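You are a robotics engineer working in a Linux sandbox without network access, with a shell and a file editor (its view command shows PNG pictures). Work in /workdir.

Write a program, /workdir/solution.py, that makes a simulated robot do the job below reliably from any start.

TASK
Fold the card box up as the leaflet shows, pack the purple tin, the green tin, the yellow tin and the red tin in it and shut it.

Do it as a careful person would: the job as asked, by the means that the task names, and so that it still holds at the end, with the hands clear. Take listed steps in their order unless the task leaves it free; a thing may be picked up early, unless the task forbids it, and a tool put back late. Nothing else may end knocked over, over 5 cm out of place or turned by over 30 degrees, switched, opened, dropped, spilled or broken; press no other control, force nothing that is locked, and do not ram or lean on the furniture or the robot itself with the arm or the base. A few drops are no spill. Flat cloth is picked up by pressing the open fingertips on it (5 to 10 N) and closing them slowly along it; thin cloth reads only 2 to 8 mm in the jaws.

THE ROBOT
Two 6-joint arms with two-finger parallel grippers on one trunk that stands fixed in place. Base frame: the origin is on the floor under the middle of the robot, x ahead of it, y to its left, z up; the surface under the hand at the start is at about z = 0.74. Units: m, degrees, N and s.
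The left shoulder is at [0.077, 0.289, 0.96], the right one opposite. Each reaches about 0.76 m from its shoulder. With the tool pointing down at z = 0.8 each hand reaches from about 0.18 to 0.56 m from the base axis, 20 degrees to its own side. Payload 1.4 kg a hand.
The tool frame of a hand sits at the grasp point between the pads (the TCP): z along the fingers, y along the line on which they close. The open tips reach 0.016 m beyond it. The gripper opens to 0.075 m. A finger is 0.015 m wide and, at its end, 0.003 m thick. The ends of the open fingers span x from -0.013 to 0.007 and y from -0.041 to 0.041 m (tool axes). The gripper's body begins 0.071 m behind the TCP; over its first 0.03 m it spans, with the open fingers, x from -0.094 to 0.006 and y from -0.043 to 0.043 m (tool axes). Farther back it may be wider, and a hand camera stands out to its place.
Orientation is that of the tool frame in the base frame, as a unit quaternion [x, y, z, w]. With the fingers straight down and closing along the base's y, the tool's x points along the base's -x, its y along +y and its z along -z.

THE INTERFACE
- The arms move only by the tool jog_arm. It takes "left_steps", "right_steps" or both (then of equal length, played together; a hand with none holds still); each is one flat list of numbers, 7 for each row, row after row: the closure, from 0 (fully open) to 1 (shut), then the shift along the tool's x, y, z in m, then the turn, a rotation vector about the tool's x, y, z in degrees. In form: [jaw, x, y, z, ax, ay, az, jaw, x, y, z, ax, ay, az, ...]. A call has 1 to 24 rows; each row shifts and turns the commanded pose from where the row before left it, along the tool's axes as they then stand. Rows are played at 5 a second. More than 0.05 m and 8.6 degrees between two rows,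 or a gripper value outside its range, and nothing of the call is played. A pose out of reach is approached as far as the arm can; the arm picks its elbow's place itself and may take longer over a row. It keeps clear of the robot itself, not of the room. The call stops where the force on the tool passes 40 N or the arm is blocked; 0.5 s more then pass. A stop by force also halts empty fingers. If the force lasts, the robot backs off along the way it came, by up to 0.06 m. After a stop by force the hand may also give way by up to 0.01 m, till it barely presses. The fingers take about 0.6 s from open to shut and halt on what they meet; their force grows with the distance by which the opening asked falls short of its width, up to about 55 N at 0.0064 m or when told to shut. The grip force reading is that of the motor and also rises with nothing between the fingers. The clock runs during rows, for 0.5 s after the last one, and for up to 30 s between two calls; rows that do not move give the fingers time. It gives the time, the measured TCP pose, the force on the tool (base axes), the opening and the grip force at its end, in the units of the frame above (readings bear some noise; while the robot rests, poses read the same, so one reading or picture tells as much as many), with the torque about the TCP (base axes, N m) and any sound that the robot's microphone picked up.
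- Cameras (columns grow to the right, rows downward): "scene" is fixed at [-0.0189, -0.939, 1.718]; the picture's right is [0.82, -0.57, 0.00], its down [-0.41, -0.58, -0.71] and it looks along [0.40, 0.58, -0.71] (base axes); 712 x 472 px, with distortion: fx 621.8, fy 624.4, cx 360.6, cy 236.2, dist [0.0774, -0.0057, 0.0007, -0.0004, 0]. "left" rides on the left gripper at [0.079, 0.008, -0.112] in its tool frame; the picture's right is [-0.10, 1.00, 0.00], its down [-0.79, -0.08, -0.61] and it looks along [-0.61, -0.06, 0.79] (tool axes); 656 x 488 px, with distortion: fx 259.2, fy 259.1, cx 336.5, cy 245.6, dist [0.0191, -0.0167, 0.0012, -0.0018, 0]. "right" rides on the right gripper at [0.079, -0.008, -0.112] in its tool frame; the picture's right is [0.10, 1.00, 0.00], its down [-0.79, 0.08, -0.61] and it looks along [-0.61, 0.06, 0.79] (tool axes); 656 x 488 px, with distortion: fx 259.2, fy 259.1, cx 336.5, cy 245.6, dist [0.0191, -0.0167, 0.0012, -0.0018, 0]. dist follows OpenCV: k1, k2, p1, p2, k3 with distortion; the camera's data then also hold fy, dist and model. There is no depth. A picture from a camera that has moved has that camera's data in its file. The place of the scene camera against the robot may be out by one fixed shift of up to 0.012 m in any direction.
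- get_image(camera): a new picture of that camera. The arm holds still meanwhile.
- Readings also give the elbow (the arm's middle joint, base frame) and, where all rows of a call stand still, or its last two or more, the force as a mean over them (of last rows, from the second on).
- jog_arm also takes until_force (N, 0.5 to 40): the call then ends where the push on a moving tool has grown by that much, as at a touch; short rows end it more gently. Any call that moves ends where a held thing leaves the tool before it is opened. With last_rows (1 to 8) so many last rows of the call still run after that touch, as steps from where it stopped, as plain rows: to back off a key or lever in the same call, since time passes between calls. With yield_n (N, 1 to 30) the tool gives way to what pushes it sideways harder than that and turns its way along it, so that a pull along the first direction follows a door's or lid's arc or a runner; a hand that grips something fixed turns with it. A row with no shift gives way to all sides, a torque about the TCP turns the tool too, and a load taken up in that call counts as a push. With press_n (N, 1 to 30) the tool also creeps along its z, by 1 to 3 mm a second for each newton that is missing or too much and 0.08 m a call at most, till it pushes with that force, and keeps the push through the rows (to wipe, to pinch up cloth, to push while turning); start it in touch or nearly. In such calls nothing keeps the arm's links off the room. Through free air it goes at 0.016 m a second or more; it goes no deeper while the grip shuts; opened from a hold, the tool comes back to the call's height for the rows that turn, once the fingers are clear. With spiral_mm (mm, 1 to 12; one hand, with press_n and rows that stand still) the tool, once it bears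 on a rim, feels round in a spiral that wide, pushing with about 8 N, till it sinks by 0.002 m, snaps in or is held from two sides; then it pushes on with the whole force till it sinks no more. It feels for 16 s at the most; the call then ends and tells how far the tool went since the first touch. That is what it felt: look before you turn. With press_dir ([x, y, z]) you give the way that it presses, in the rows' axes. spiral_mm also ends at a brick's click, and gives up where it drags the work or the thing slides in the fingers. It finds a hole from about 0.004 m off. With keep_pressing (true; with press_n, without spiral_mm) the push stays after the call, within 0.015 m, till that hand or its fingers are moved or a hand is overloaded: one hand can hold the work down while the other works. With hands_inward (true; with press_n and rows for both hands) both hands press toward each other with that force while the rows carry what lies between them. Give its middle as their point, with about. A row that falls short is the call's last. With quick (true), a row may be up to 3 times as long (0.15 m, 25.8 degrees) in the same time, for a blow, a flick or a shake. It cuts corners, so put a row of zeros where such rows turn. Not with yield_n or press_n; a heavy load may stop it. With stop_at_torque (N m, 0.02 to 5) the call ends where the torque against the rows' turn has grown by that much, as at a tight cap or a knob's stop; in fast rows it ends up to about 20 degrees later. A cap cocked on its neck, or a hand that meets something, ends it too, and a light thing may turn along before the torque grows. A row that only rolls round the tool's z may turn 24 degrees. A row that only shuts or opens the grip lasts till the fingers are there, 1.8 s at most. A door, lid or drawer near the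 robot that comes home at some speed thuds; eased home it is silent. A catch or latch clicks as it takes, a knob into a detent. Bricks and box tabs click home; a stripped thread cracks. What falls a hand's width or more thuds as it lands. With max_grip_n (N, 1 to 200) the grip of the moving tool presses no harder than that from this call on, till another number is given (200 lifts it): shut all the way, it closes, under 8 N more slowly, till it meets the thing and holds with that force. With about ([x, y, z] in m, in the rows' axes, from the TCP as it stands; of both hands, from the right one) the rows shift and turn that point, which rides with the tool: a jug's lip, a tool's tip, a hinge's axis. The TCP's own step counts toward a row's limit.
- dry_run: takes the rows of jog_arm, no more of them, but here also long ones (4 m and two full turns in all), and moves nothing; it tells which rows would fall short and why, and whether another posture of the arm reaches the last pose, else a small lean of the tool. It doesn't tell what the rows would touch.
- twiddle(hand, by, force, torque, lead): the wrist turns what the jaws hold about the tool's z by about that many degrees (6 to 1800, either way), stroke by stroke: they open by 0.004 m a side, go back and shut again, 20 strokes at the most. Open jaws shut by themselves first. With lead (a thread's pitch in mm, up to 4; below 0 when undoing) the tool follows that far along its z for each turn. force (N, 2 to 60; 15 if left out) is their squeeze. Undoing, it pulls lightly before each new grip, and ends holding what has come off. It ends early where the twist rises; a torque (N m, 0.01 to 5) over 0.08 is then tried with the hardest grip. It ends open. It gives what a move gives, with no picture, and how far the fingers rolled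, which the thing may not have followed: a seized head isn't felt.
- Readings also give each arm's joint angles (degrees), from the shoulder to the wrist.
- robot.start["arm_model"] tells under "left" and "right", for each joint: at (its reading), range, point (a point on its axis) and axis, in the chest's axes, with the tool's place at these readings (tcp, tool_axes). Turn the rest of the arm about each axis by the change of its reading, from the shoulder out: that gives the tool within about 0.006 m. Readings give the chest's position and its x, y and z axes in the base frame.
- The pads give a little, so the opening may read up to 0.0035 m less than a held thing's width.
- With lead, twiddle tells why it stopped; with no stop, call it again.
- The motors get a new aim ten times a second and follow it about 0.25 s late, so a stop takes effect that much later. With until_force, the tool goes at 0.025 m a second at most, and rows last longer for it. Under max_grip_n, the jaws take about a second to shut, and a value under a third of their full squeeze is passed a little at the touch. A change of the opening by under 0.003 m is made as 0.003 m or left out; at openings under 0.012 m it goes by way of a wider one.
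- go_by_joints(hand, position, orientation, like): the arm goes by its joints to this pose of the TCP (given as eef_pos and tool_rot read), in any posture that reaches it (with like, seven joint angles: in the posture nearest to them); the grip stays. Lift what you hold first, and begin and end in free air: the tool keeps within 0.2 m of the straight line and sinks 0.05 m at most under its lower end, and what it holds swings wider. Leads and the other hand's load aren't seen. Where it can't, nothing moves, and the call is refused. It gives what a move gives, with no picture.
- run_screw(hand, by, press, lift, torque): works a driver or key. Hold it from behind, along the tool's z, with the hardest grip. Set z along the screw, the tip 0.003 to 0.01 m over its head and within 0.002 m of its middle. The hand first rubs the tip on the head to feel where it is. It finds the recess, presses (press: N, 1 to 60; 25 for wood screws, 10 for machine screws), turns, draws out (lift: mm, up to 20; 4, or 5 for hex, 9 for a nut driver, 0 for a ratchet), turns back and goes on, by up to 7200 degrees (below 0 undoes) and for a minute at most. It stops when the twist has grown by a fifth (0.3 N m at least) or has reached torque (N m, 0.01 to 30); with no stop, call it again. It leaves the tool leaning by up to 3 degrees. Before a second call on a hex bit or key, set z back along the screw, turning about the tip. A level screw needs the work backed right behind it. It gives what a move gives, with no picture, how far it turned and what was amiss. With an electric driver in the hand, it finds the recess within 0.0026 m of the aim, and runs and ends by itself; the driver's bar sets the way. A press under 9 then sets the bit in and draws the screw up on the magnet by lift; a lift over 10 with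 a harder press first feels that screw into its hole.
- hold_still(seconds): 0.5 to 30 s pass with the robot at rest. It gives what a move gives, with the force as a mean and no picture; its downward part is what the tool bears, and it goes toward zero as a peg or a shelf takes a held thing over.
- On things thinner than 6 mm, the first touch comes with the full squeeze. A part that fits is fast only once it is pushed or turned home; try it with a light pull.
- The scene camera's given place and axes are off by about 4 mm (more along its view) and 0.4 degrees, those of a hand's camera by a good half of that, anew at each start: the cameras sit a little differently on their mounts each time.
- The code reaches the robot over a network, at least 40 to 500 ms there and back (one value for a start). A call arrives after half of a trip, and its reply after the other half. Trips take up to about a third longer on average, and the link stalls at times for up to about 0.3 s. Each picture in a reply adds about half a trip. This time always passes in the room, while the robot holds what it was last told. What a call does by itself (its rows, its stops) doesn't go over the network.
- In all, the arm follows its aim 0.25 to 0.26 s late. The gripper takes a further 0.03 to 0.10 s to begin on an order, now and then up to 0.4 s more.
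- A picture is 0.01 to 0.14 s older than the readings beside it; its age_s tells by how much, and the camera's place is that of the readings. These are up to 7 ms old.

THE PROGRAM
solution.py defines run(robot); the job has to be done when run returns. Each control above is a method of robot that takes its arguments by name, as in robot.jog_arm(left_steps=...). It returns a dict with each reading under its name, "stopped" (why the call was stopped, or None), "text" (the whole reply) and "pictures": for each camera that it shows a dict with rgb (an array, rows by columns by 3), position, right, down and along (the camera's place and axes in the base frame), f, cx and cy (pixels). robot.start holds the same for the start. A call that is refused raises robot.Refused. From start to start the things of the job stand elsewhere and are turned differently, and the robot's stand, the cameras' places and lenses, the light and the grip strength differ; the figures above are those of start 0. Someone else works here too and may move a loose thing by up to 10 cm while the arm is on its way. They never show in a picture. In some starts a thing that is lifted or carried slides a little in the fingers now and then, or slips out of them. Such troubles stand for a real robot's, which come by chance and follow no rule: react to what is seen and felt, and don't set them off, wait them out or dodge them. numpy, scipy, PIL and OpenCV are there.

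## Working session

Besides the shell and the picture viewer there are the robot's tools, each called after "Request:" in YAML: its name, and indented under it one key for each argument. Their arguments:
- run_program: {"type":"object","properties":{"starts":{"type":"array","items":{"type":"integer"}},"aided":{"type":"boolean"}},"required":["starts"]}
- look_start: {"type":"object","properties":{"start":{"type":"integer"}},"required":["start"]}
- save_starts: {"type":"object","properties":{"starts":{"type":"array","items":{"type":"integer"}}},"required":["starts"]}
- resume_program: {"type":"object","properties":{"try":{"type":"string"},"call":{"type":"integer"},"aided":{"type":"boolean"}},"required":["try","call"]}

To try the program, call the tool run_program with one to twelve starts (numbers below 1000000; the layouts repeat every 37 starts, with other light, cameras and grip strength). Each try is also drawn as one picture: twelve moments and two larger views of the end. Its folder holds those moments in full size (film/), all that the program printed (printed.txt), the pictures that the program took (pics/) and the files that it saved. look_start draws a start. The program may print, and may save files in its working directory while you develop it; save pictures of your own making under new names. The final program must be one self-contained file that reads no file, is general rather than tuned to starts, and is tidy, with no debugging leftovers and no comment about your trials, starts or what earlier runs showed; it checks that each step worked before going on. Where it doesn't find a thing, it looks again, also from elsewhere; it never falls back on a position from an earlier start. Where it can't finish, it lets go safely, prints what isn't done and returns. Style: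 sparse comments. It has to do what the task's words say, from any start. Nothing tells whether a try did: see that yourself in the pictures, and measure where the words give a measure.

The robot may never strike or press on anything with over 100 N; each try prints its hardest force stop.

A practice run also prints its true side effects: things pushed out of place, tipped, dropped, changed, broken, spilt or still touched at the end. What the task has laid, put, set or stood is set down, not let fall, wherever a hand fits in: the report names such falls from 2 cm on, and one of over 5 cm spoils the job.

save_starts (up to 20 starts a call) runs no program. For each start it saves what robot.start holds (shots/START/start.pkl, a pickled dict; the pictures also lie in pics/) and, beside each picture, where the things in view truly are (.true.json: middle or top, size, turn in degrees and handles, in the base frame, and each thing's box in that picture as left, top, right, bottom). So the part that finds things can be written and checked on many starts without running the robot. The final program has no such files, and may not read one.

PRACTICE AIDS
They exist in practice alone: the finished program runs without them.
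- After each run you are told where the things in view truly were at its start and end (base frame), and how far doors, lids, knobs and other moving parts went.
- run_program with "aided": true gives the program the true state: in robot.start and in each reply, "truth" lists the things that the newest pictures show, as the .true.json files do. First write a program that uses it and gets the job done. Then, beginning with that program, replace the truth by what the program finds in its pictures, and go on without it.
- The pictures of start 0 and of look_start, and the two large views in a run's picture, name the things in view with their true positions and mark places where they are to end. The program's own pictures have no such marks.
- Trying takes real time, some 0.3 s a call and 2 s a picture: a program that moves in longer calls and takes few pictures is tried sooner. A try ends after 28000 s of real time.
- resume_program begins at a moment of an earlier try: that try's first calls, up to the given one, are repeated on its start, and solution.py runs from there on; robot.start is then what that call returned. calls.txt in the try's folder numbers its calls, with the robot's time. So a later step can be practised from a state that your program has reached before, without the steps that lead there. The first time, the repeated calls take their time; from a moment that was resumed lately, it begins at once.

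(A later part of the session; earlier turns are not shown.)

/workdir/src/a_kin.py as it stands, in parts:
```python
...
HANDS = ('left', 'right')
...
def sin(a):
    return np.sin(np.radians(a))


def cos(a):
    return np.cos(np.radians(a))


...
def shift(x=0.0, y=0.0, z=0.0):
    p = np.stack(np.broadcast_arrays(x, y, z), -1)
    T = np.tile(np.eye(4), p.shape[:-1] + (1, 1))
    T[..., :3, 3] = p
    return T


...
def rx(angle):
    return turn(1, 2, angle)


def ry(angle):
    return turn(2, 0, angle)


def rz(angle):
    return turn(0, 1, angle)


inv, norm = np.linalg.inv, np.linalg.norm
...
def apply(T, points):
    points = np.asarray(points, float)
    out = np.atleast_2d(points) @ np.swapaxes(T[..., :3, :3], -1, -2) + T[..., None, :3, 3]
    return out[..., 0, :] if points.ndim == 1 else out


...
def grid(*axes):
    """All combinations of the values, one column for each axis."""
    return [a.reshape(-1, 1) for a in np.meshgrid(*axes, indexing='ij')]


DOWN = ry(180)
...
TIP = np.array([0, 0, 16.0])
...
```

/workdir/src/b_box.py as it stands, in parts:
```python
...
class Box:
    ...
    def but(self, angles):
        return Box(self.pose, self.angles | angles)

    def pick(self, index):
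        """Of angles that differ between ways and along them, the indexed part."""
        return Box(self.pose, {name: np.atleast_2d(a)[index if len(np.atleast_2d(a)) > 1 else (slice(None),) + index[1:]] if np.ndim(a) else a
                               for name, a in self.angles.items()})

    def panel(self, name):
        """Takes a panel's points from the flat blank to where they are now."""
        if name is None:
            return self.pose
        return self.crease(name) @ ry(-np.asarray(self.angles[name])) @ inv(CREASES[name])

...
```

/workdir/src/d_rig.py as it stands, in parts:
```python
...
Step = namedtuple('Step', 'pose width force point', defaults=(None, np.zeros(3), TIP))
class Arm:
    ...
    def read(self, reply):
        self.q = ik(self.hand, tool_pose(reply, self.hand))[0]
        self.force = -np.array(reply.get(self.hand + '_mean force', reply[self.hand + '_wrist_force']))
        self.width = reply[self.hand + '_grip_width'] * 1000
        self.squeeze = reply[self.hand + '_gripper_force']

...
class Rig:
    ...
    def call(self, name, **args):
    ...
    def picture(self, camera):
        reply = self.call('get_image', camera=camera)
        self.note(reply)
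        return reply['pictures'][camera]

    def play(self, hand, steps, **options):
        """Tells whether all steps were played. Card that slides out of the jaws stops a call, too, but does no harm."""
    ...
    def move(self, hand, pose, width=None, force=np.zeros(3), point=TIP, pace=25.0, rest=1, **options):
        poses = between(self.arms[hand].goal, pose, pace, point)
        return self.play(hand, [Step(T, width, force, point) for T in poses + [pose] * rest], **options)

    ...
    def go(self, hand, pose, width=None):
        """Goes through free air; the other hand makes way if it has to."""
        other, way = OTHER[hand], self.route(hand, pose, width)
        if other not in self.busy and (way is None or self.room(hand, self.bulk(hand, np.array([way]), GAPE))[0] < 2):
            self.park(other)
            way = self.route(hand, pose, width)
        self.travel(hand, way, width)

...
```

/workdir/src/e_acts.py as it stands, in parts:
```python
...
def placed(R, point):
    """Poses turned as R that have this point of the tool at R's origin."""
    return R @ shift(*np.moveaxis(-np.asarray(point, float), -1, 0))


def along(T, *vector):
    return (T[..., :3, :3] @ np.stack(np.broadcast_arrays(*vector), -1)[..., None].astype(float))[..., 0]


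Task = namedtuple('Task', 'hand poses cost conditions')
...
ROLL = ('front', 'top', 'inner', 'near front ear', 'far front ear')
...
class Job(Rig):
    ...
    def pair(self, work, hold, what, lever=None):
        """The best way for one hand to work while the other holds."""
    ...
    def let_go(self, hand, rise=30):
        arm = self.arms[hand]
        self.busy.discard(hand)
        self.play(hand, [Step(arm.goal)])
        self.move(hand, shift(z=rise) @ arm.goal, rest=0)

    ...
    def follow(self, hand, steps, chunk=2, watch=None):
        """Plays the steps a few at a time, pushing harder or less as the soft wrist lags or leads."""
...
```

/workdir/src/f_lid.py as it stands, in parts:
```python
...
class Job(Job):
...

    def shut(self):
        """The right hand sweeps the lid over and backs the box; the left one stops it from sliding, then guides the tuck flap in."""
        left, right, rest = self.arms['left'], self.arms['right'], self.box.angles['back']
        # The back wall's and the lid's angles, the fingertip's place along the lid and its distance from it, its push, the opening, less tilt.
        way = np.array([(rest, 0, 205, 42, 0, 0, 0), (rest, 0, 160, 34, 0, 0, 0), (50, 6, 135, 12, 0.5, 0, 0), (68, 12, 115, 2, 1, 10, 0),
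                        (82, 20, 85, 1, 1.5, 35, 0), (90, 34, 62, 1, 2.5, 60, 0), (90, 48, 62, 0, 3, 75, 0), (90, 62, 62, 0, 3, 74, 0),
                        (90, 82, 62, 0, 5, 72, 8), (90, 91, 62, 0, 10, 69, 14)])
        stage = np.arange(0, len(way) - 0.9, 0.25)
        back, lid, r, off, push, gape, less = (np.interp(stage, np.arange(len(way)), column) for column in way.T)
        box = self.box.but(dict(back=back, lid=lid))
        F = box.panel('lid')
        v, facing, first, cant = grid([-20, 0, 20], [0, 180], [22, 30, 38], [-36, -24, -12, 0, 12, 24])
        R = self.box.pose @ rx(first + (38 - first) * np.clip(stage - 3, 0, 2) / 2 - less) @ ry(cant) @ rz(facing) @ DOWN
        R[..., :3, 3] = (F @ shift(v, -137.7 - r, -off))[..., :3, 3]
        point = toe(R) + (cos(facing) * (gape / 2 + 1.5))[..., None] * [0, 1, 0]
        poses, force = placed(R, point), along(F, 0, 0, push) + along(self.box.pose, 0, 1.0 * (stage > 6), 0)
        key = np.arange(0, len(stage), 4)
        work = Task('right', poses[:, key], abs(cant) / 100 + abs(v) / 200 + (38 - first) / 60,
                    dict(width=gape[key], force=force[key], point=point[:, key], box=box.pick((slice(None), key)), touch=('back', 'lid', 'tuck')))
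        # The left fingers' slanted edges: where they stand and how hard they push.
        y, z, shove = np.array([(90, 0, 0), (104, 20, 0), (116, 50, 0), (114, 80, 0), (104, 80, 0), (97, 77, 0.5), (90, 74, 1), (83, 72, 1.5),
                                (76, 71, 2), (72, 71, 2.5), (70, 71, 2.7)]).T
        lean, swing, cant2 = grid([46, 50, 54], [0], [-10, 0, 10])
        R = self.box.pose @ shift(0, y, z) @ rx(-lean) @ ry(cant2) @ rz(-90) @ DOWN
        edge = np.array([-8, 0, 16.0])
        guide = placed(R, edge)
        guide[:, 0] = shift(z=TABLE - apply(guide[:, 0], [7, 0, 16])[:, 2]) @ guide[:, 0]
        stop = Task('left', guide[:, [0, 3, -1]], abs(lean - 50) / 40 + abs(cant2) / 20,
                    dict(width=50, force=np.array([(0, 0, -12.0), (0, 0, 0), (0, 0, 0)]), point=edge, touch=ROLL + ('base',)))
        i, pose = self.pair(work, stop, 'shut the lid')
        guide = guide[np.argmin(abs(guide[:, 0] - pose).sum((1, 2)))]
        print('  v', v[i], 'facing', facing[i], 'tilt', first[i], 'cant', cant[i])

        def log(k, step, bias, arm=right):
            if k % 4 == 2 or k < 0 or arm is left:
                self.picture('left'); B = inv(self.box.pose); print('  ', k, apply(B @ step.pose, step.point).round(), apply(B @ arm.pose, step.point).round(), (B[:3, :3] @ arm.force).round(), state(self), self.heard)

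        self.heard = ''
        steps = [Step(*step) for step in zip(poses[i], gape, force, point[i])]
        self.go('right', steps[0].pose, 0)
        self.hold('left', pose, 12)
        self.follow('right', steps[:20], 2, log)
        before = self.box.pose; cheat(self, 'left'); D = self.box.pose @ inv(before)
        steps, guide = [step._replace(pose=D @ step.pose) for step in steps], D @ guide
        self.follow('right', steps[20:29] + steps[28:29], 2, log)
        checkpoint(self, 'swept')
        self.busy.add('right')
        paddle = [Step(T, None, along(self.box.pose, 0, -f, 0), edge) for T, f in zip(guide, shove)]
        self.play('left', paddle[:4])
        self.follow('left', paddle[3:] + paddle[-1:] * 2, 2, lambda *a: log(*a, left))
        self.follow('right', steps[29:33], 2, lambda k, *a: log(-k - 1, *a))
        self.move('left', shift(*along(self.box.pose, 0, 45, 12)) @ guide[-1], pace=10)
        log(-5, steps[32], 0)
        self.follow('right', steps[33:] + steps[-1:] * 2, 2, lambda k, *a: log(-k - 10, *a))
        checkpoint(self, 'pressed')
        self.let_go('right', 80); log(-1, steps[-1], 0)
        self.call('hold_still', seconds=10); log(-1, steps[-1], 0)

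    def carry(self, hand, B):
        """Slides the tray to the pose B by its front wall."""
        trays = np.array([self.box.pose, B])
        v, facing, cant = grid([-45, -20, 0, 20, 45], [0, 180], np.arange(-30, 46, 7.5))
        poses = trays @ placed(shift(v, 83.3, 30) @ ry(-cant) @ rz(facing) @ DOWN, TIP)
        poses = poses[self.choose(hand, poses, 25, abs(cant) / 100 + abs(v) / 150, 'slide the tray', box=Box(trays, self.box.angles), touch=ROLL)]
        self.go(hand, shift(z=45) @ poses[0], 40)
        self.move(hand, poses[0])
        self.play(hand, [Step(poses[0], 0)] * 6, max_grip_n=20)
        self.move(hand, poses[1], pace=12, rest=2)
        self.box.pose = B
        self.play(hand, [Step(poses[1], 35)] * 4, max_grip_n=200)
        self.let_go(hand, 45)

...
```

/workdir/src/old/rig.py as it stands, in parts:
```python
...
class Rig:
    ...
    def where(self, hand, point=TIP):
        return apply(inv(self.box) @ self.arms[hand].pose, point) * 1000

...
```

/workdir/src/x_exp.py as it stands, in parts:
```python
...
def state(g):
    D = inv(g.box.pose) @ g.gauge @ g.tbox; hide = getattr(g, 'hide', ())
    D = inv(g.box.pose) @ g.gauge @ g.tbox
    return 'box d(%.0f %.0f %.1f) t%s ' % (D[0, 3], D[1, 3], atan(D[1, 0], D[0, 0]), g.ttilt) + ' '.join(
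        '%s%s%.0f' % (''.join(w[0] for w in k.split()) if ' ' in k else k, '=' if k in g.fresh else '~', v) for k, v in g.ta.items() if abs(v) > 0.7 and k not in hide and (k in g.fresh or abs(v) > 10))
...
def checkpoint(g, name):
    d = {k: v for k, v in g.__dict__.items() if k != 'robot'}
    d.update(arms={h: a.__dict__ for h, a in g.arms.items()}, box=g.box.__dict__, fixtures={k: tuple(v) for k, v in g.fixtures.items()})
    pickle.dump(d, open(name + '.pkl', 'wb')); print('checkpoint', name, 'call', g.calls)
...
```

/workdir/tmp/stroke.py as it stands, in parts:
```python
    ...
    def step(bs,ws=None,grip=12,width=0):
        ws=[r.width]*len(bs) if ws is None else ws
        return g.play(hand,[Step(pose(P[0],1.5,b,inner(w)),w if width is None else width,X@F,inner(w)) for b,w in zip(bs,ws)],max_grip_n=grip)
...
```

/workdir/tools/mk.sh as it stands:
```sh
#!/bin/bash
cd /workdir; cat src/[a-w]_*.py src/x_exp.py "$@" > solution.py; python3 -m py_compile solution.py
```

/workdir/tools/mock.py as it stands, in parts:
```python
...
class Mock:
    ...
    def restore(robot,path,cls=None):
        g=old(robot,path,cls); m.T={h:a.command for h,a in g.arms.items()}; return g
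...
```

```bash
cd /workdir
cp src/f_lid.py src/old/f_lid_paddle.py
python3 - <<'E'
s=open('src/f_lid.py').read()
a,b=s.index('    def shut(self):'),s.index('    def carry(self')
new='''    def shut(self):
        """A right fingertip sweeps the lid over. The left hand straddles the front wall, and its inner finger steers the tuck flap in."""
        left, right, rest = self.arms['left'], self.arms['right'], self.box.angles['back']
        # The back wall's and the lid's angles, the fingertip's place along the lid, its distance from it and its push.
        way = np.array([(rest, 0, 205, 42, 0), (rest, 0, 160, 34, 0), (50, 3, 135, 12, 0.5), (68, 6, 115, 2, 1), (84, 10, 100, 1, 1.5),
                        (90, 28, 100, 1, 2), (90, 47, 100, 0, 2), (90, 63, 105, 0, 2), (90, 72, 105, 0, 4), (90, 84, 105, 0, 5), (90, 91, 105, 0, 8)])
        stage = np.arange(0, len(way) - 0.9, 0.25)
        back, lid, r, off, push = (np.interp(stage, np.arange(len(way)), column) for column in way.T)
        box = self.box.but(dict(back=back, lid=lid))
        F = box.panel('lid')
        v, roll, first, last, cant = grid([-20, 0, 20], [0, 90, 180], [22, 30, 38], [8, 16, 24], [-24, -12, 0, 12, 24])
        R = self.box.pose @ rx(first + (last - first) * np.clip(stage - 4, 0, 3) / 3) @ ry(cant) @ rz(roll) @ DOWN
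        R[..., :3, 3] = (F @ shift(v, -137.7 - r, -off - 2 * (stage < 6)))[..., :3, 3]
        poses, force = placed(R, TIP), along(F, 0, 0, push) * np.where(stage[:, None] > 6.5, [0, 0, 1], 1)
        key = np.arange(0, len(stage), 4)
        work = Task('right', poses[:, key], abs(cant) / 100 + abs(v) / 200 + (38 - first) / 60 + last / 100,
                    dict(width=0, force=force[key], box=box.pick((slice(None), key)), touch=('lid', 'tuck')))
        tilt = np.r_[np.linspace(55, 15, 9), 23, 31, 38]
        gape = (10 + 12 * sin(tilt)) / cos(tilt) + 2
        u, facing, lean = grid([-20, 0, 20], [0, 180], [-24, -12, 0, 12, 24])
        pad = -(cos(facing) * gape / 2)[..., None] * [0, 1, 0] + [0, 0, 4]
        horn = placed(self.box.pose @ shift(u, 78, 54) @ rx(-tilt) @ ry(lean) @ rz(facing) @ DOWN, pad)
        hold = Task('left', horn[:, [0, 4, 8]], abs(u) / 100 + abs(lean) / 60, dict(width=gape[[0, 4, 8]], touch=ROLL))
        i, pose = self.pair(work, hold, 'shut the lid')
        j = np.argmin(abs(horn[:, 0] - pose).sum((1, 2)))
        print('  v', v[i], 'roll', roll[i], 'tilt', first[i], last[i], 'cant', cant[i], 'L', u[j], facing[j], lean[j])
        steps = [Step(T, 0, f) for T, f in zip(poses[i], force)]
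        horn = [Step(T, g, np.array([0, 0, -6 * sin(t)]), p) for T, g, t, p in zip(horn[j], gape, tilt, pad[j])]

        def log(k, step, bias, arm=right):
            if k % 8 == 6 or k < 0 or arm is left:
                self.picture('left'); B = inv(self.box.pose); print('  ', arm.hand, k, apply(B @ step.pose, step.point).round(), apply(B @ arm.pose, step.point).round(), (B[:3, :3] @ arm.force).round(), state(self), self.heard)

        self.heard = ''
        self.go('right', steps[0].pose, 0)
        self.go('left', shift(z=45) @ pose, gape[0] + 16)
        self.move('left', shift(z=6) @ pose, pace=10)
        self.play('left', horn[:1] * 4); log(0, horn[0], 0, left)
        self.busy |= set(HANDS)
        self.follow('right', steps[:29] + steps[28:29], 2, log); log(-1, steps[28], 0)
        checkpoint(self, 'swept')
        self.follow('left', horn[1:9] + horn[8:9] * 2, 2, lambda *a: log(*a, left))
        self.follow('right', steps[29:33] + steps[32:33] * 2, 2, lambda k, *a: log(-k - 2, *a))
        for n in range(3):
            self.play('left', [horn[9 + n]] * 2)
            self.play('right', [steps[34 + n]] * 3); log(-10 - n, steps[34 + n], 0)
        self.move('left', horn[-1].pose @ shift(z=-45), pace=8); log(-20, steps[36], 0)
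        self.follow('right', steps[37:] + steps[-1:] * 2, 2, lambda k, *a: log(-k - 30, *a))
        checkpoint(self, 'pressed')
        self.let_go('right', 100); log(-1, steps[-1], 0)
        self.call('hold_still', seconds=10); log(-1, steps[-1], 0)

'''
open('src/f_lid.py','w').write(s[:a]+new+s[b:])
E
cat > tmp/r.py <<'E'
def run(robot):
    g=restore(robot,'067_start1/moved.pkl'); g.explain=0.3; g.hide=ROLL+('near side','far side','near back ear','far back ear','near wing','far wing')
    g.box.angles['back']=max(g.box.angles['back'],18); g.box.angles['lid']=0
    g.shut()
E
tools/mk.sh tmp/r.py; python3 tools/mock.py 1 2>&1 | cut -c1-150 | grep -v "^   *\(left\|right\)" | tail -6
```

```text
  pair shut the lid right work 1.35 hold 1.50 gap 1.17 cost 0.28
  v [0] roll [0] tilt [38] [16] cant [-12] L [0] [0] [0]
checkpoint swept call 595
checkpoint pressed call 628
rows 132
```

Request:
resume_program:
  try: "067_start1"
  call: 571
  aided: true

```text
start 1: the program ran to its end; ended at 973 s after 64 calls; force stops 0; side effects: none; picture: runs/068_start1/film.png
truly, at the start (base frame, m): card box middle [0.372, -0.068, 0.741], turned 170.0 degrees; purple tin middle [0.247, 0.244, 0.75], turned 68.0 degrees; card box inside top [0.372, -0.07, 0.743], turned 170.0 degrees; green tin middle [0.344, 0.269, 0.75], turned -8.0 degrees; yellow tin middle [0.422, 0.243, 0.75], turned -84.0 degrees; red tin middle [0.509, 0.229, 0.75], turned -97.0 degrees; card box right side middle [0.262, -0.049, 0.741], turned to 0.0 degrees (shut 90.0, open 0.0); card box right front ear middle [0.281, 0.061, 0.741], turned to -0.0 degrees (shut 90.0, open 0.0); card box front wall middle [0.392, 0.042, 0.741], turned to -0.0 degrees (shut 90.0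, open 0.0); card box wall top middle [0.396, 0.071, 0.741], turned to -0.0 degrees (shut 90.0, open 0.0); card box right back ear middle [0.243, -0.16, 0.741], turned to 0.0 degrees (shut 90.0, open 0.0); card box inner wall middle [0.401, 0.099, 0.741], turned to -0.0 degrees (shut 90.0, open 0.0); card box back wall middle [0.353, -0.179, 0.741], turned to -0.0 degrees (shut 90.0, open 0.0); card box left side middle [0.483, -0.087, 0.741], turned to 0.0 degrees (shut 90.0, open 0.0); card box left front ear middle [0.502, 0.023, 0.741], turned to -0.0 degrees (shut 90.0, open 0.0); card box right lid wing middle [0.234, -0.27, 0.741], turned to 0.0 degrees (shut 90.0, open 0.0)
truly, at the end (base frame, m): card box middle [0.387, 0.086, 0.741], turned 178.0 degrees; card box inside top [0.387, 0.085, 0.743], turned 178.0 degrees; card box wall top middle [0.39, 0.17, 0.793], turned to 88.9 degrees (shut 90.0, open 0.0); card box front wall middle [0.39, 0.173, 0.767], turned to 89.4 degrees (shut 90.0, open 0.0); card box inner wall middle [0.39, 0.166, 0.767], turned to 90.3 degrees (shut 90.0, open 0.0); card box lid flap middle [0.39, 0.161, 0.765], turned to 85.2 degrees (shut 90.0, open 0.0); card box lid middle [0.387, 0.079, 0.789], turned to 94.6 degrees (shut 90.0, open 0.0); card box left lid wing middle [0.466, 0.079, 0.769], turned to 97.5 degrees (shut 90.0, open 0.0); card box left side middle [0.473, 0.083, 0.767], turned to 89.6 degrees (shut 90.0, open 0.0); card box right lid wing middle [0.308, 0.085, 0.769], turned to 98.0 degrees (shut 90.0, open 0.0); card box right side middle [0.301, 0.09, 0.767], turned to 91.4 degrees (shut 90.0, open 0.0); card box back wall middle [0.384, -0.001, 0.767], turned to 87.7 degrees (shut 90.0, open 0.0);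 card box right back ear middle [0.326, 0.005, 0.766], turned to 89.9 degrees (shut 90.0, open 0.0); box leaflet middle [0.627, -0.041, 0.873], turned -93.0 degrees
truly, parts that move: card box right side turns from 90 (shut) to 0 (open) degrees: 0 at the start, 0 to 91.4 on the way, 91.4 at the end; card box right front ear turns from 90 (shut) to 0 (open) degrees: -0 at the start, -0 to 89.6 on the way, 89.6 at the end; card box front wall turns from 90 (shut) to 0 (open) degrees: -0 at the start, -0 to 89.6 on the way, 89.4 at the end; card box wall top turns from 90 (shut) to 0 (open) degrees: -0 at the start, -0 to 90.8 on the way, 88.9 at the end; card box right back ear turns from 90 (shut) to 0 (open) degrees: 0 at the start, 0 to 92.5 on the way, 89.9 at the end; card box inner wall turns from 90 (shut) to 0 (open) degrees: -0 at the start, -0 to 90.3 on the way, 90.3 at the end; card box back wall turns from 90 (shut) to 0 (open) degrees: -0 at the start, -0 to 90.6 on the way, 87.7 at the end; card box left side turns from 90 (shut) to 0 (open) degrees: 0 at the start, 0 to 89.7 on the way, 89.6 at the end
ost 0.28
  v [0] roll [0] tilt [38] [16] cant [-12] L [0] [0] [0]
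   left 0 [ 0. 78. 54.] [ 1. 75. 55.] [ 0.  0. -6.] box d(0 0 0.0) t0 back~32 tuck=60 
   right 6 [  -0. -233.  128.] [   0. -229.  129.] [0. 1. 2.] box d(0 0 0.0) t0 back~32 tuck=60 
   right 14 [  -0. -102.  156.] [  -0. -101.  156.] [ 1.  2. -1.] box d(0 0 0.0) t0 back~32 lid=5 tuck=60 
   right 22 [ -0. -22. 129.] [  0. -22. 130.] [ 2.  3. -0.] box d(0 0 0.0) t0 back=90 lid=41 tuck=60 
   right -1 [ -0.   6. 102.] [ -1.   3. 101.] [ 2.  3. -1.] box d(0 0 0.0) t0 back=90 lid=64 tuck=60 
checkpoint swept call 595
STOP left stopped in row 3 (left hand): the held thing left the tool; the commanded pose is now the measured one
   left 0 [-0. 78. 54.] [ 2. 78. 54.] [-2.  3. -2.] box d(0 0 0.0) t0 back=90 lid=64 tuck=60 
STOP left stopped in row 3 (left hand): the held thing left the tool; the commanded pose is now the measured one
   left 2 [-0. 78. 54.] [ 1. 79. 54.] [ 0.  1. -2.] box d(-0 2 0.0) t0 back=85 lid=68 tuck=62 
   left 4 [-0. 78. 54.] [ 0. 78. 53.] [-1. -0. -1.] box d(-0 2 0.0) t0 back=84 lid=67 tuck=75 
   left 6 [-0. 78. 54.] [-0. 80. 51.] [ 1. -0.  2.] box d(-0 2 0.0) t0 back=84 lid=67 tuck=91 
   left 8 [-0. 78. 54.] [ 0. 80. 51.] [1. 0. 2.] box d(-0 2 0.0) t0 back=84 lid=67 tuck=92 
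   right -2 [-0. 10. 94.] [ -2.  -2. 100.] [-0.  2. -3.] box d(-0 2 0.2) t0 back=86 lid=69 tuck=95 
   right -4 [-0. 13. 87.] [-2.  6. 92.] [ 0.  4. -2.] box d(-0 3 0.2) t0 back~86 lid=70 tuck=101 
   right -6 [-0. 13. 87.] [-2.  9. 92.] [-1.  2. -4.] box d(-0 4 0.7) t0 back~86 lid=70 tuck=102 
   right -10 [-0. 16. 76.] [-2. 14. 85.] [-1.  2. -6.] box d(-0 7 0.8) t0 back~86 lid=76 tuck=102 
   right -11 [-0. 17. 71.] [-3. 14. 76.] [ 0.  3. -5.] box d(-0 7 0.8) t0 back=88 lid=83 tuck=106 
   right -12 [-0. 18. 65.] [-3. 14. 70.] [-1.  1. -5.] box d(-0 7 0.8) t0 back=87 lid=87 tuck=110 
   right -20 [-0. 18. 65.] [-4. 15. 69.] [-0.  1. -3.] box d(-0 8 0.7) t0 back=87 lid=87 tuck=91 
   right -30 [-0. 18. 59.] [-8.  9. 59.] [-0.  0. -2.] box d(-0 8 0.7) t0 back=88 lid=93 tuck=87 
   right -32 [-0. 19. 52.] [-8. 12. 57.] [ -1.   1. -13.] box d(-0 8 0.7) t0 back=90 lid=92 tuck=88 
   right -34 [-0. 19. 52.] [-9. 11. 56.] [  3.   4. -10.] box d(-0 8 0.7) t0 back=90 lid=92 tuck=88 
checkpoint pressed call 630
   right -1 [-0. 19. 52.] [  3.  22. 159.] [0. 0. 2.] box d(-0 8 0.7) t0 back~90 lid=95 tuck=85 
   right -1 [-0. 19. 52.] [ -0.  18. 161.] [-1. -1.  0.] box d(-0 8 0.7) t0 back~90 lid=95 tuck=85
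```

```bash
cd /workdir
mkdir -p src/old/v1; cp src/*.py src/old/v1/
```

```text
(no output)
```

View /workdir/runs/068_start1/film.png

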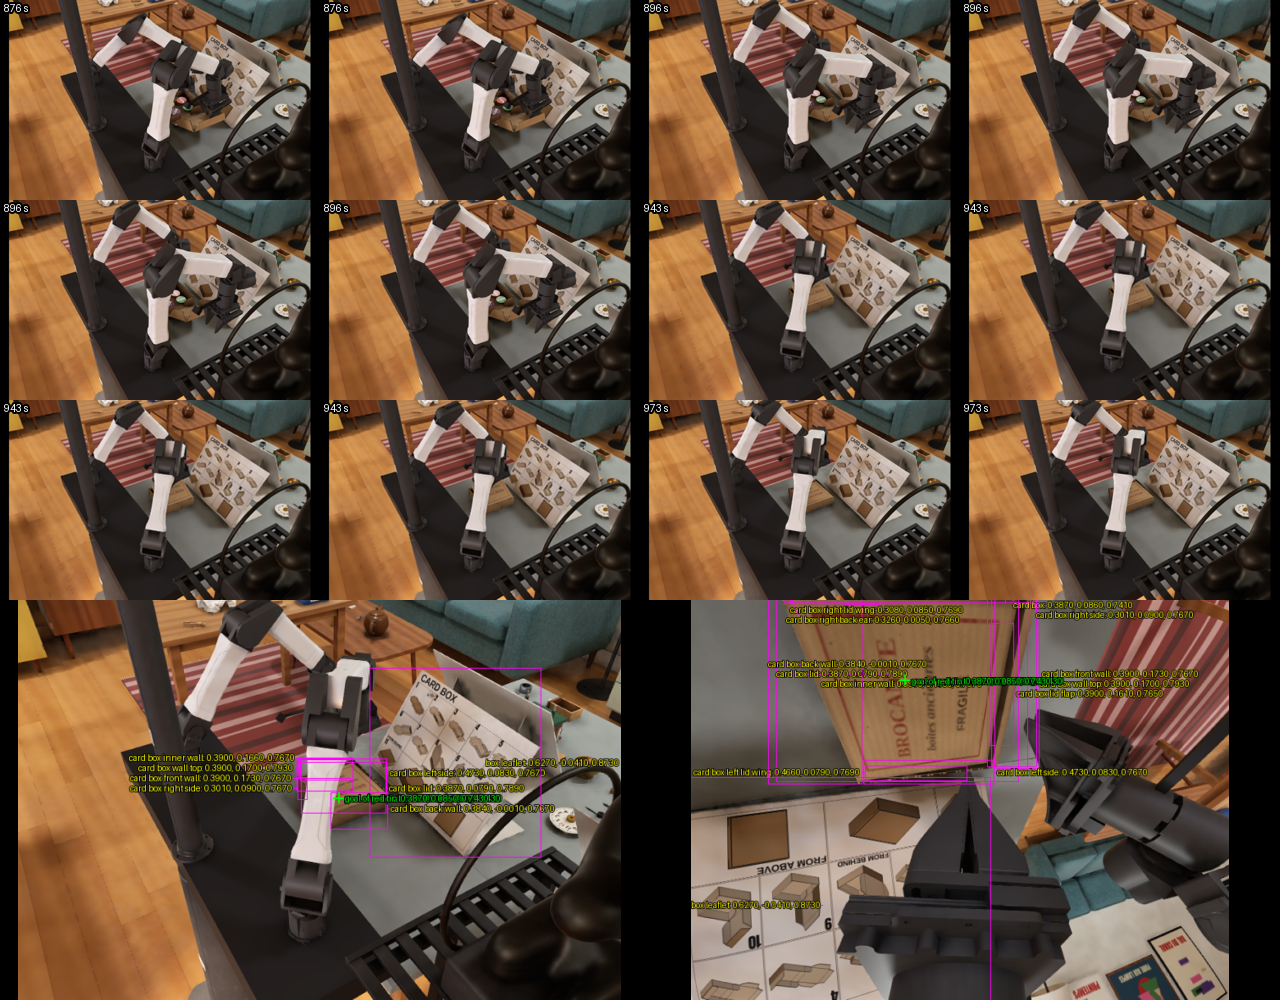

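```bash
cd /workdir && ls src tools tmp | head -100 && wc -l src/*.py
```

```text
src:
a_kin.py
b_box.py
c_see.py
d_rig.py
e_acts.py
f_lid.py
old
x_exp.py

tmp:
a.png
a1.py
a2.py
a3.py
a4.py
a5.py
e1.py
e10.py
e11.py
e12.py
e2.py
e3.py
e4.py
e5.py
e6.py
e7.py
e8.py
e9.py
fits.pkl
m.png
mock
r.py
stroke.py
t.py
top.py
v1.py

tools:
dev.py
mk.sh
mock.py
montage.py
  186 src/a_kin.py
   83 src/b_box.py
   78 src/c_see.py
  321 src/d_rig.py
  316 src/e_acts.py
  199 src/f_lid.py
   84 src/x_exp.py
 1267 total
```

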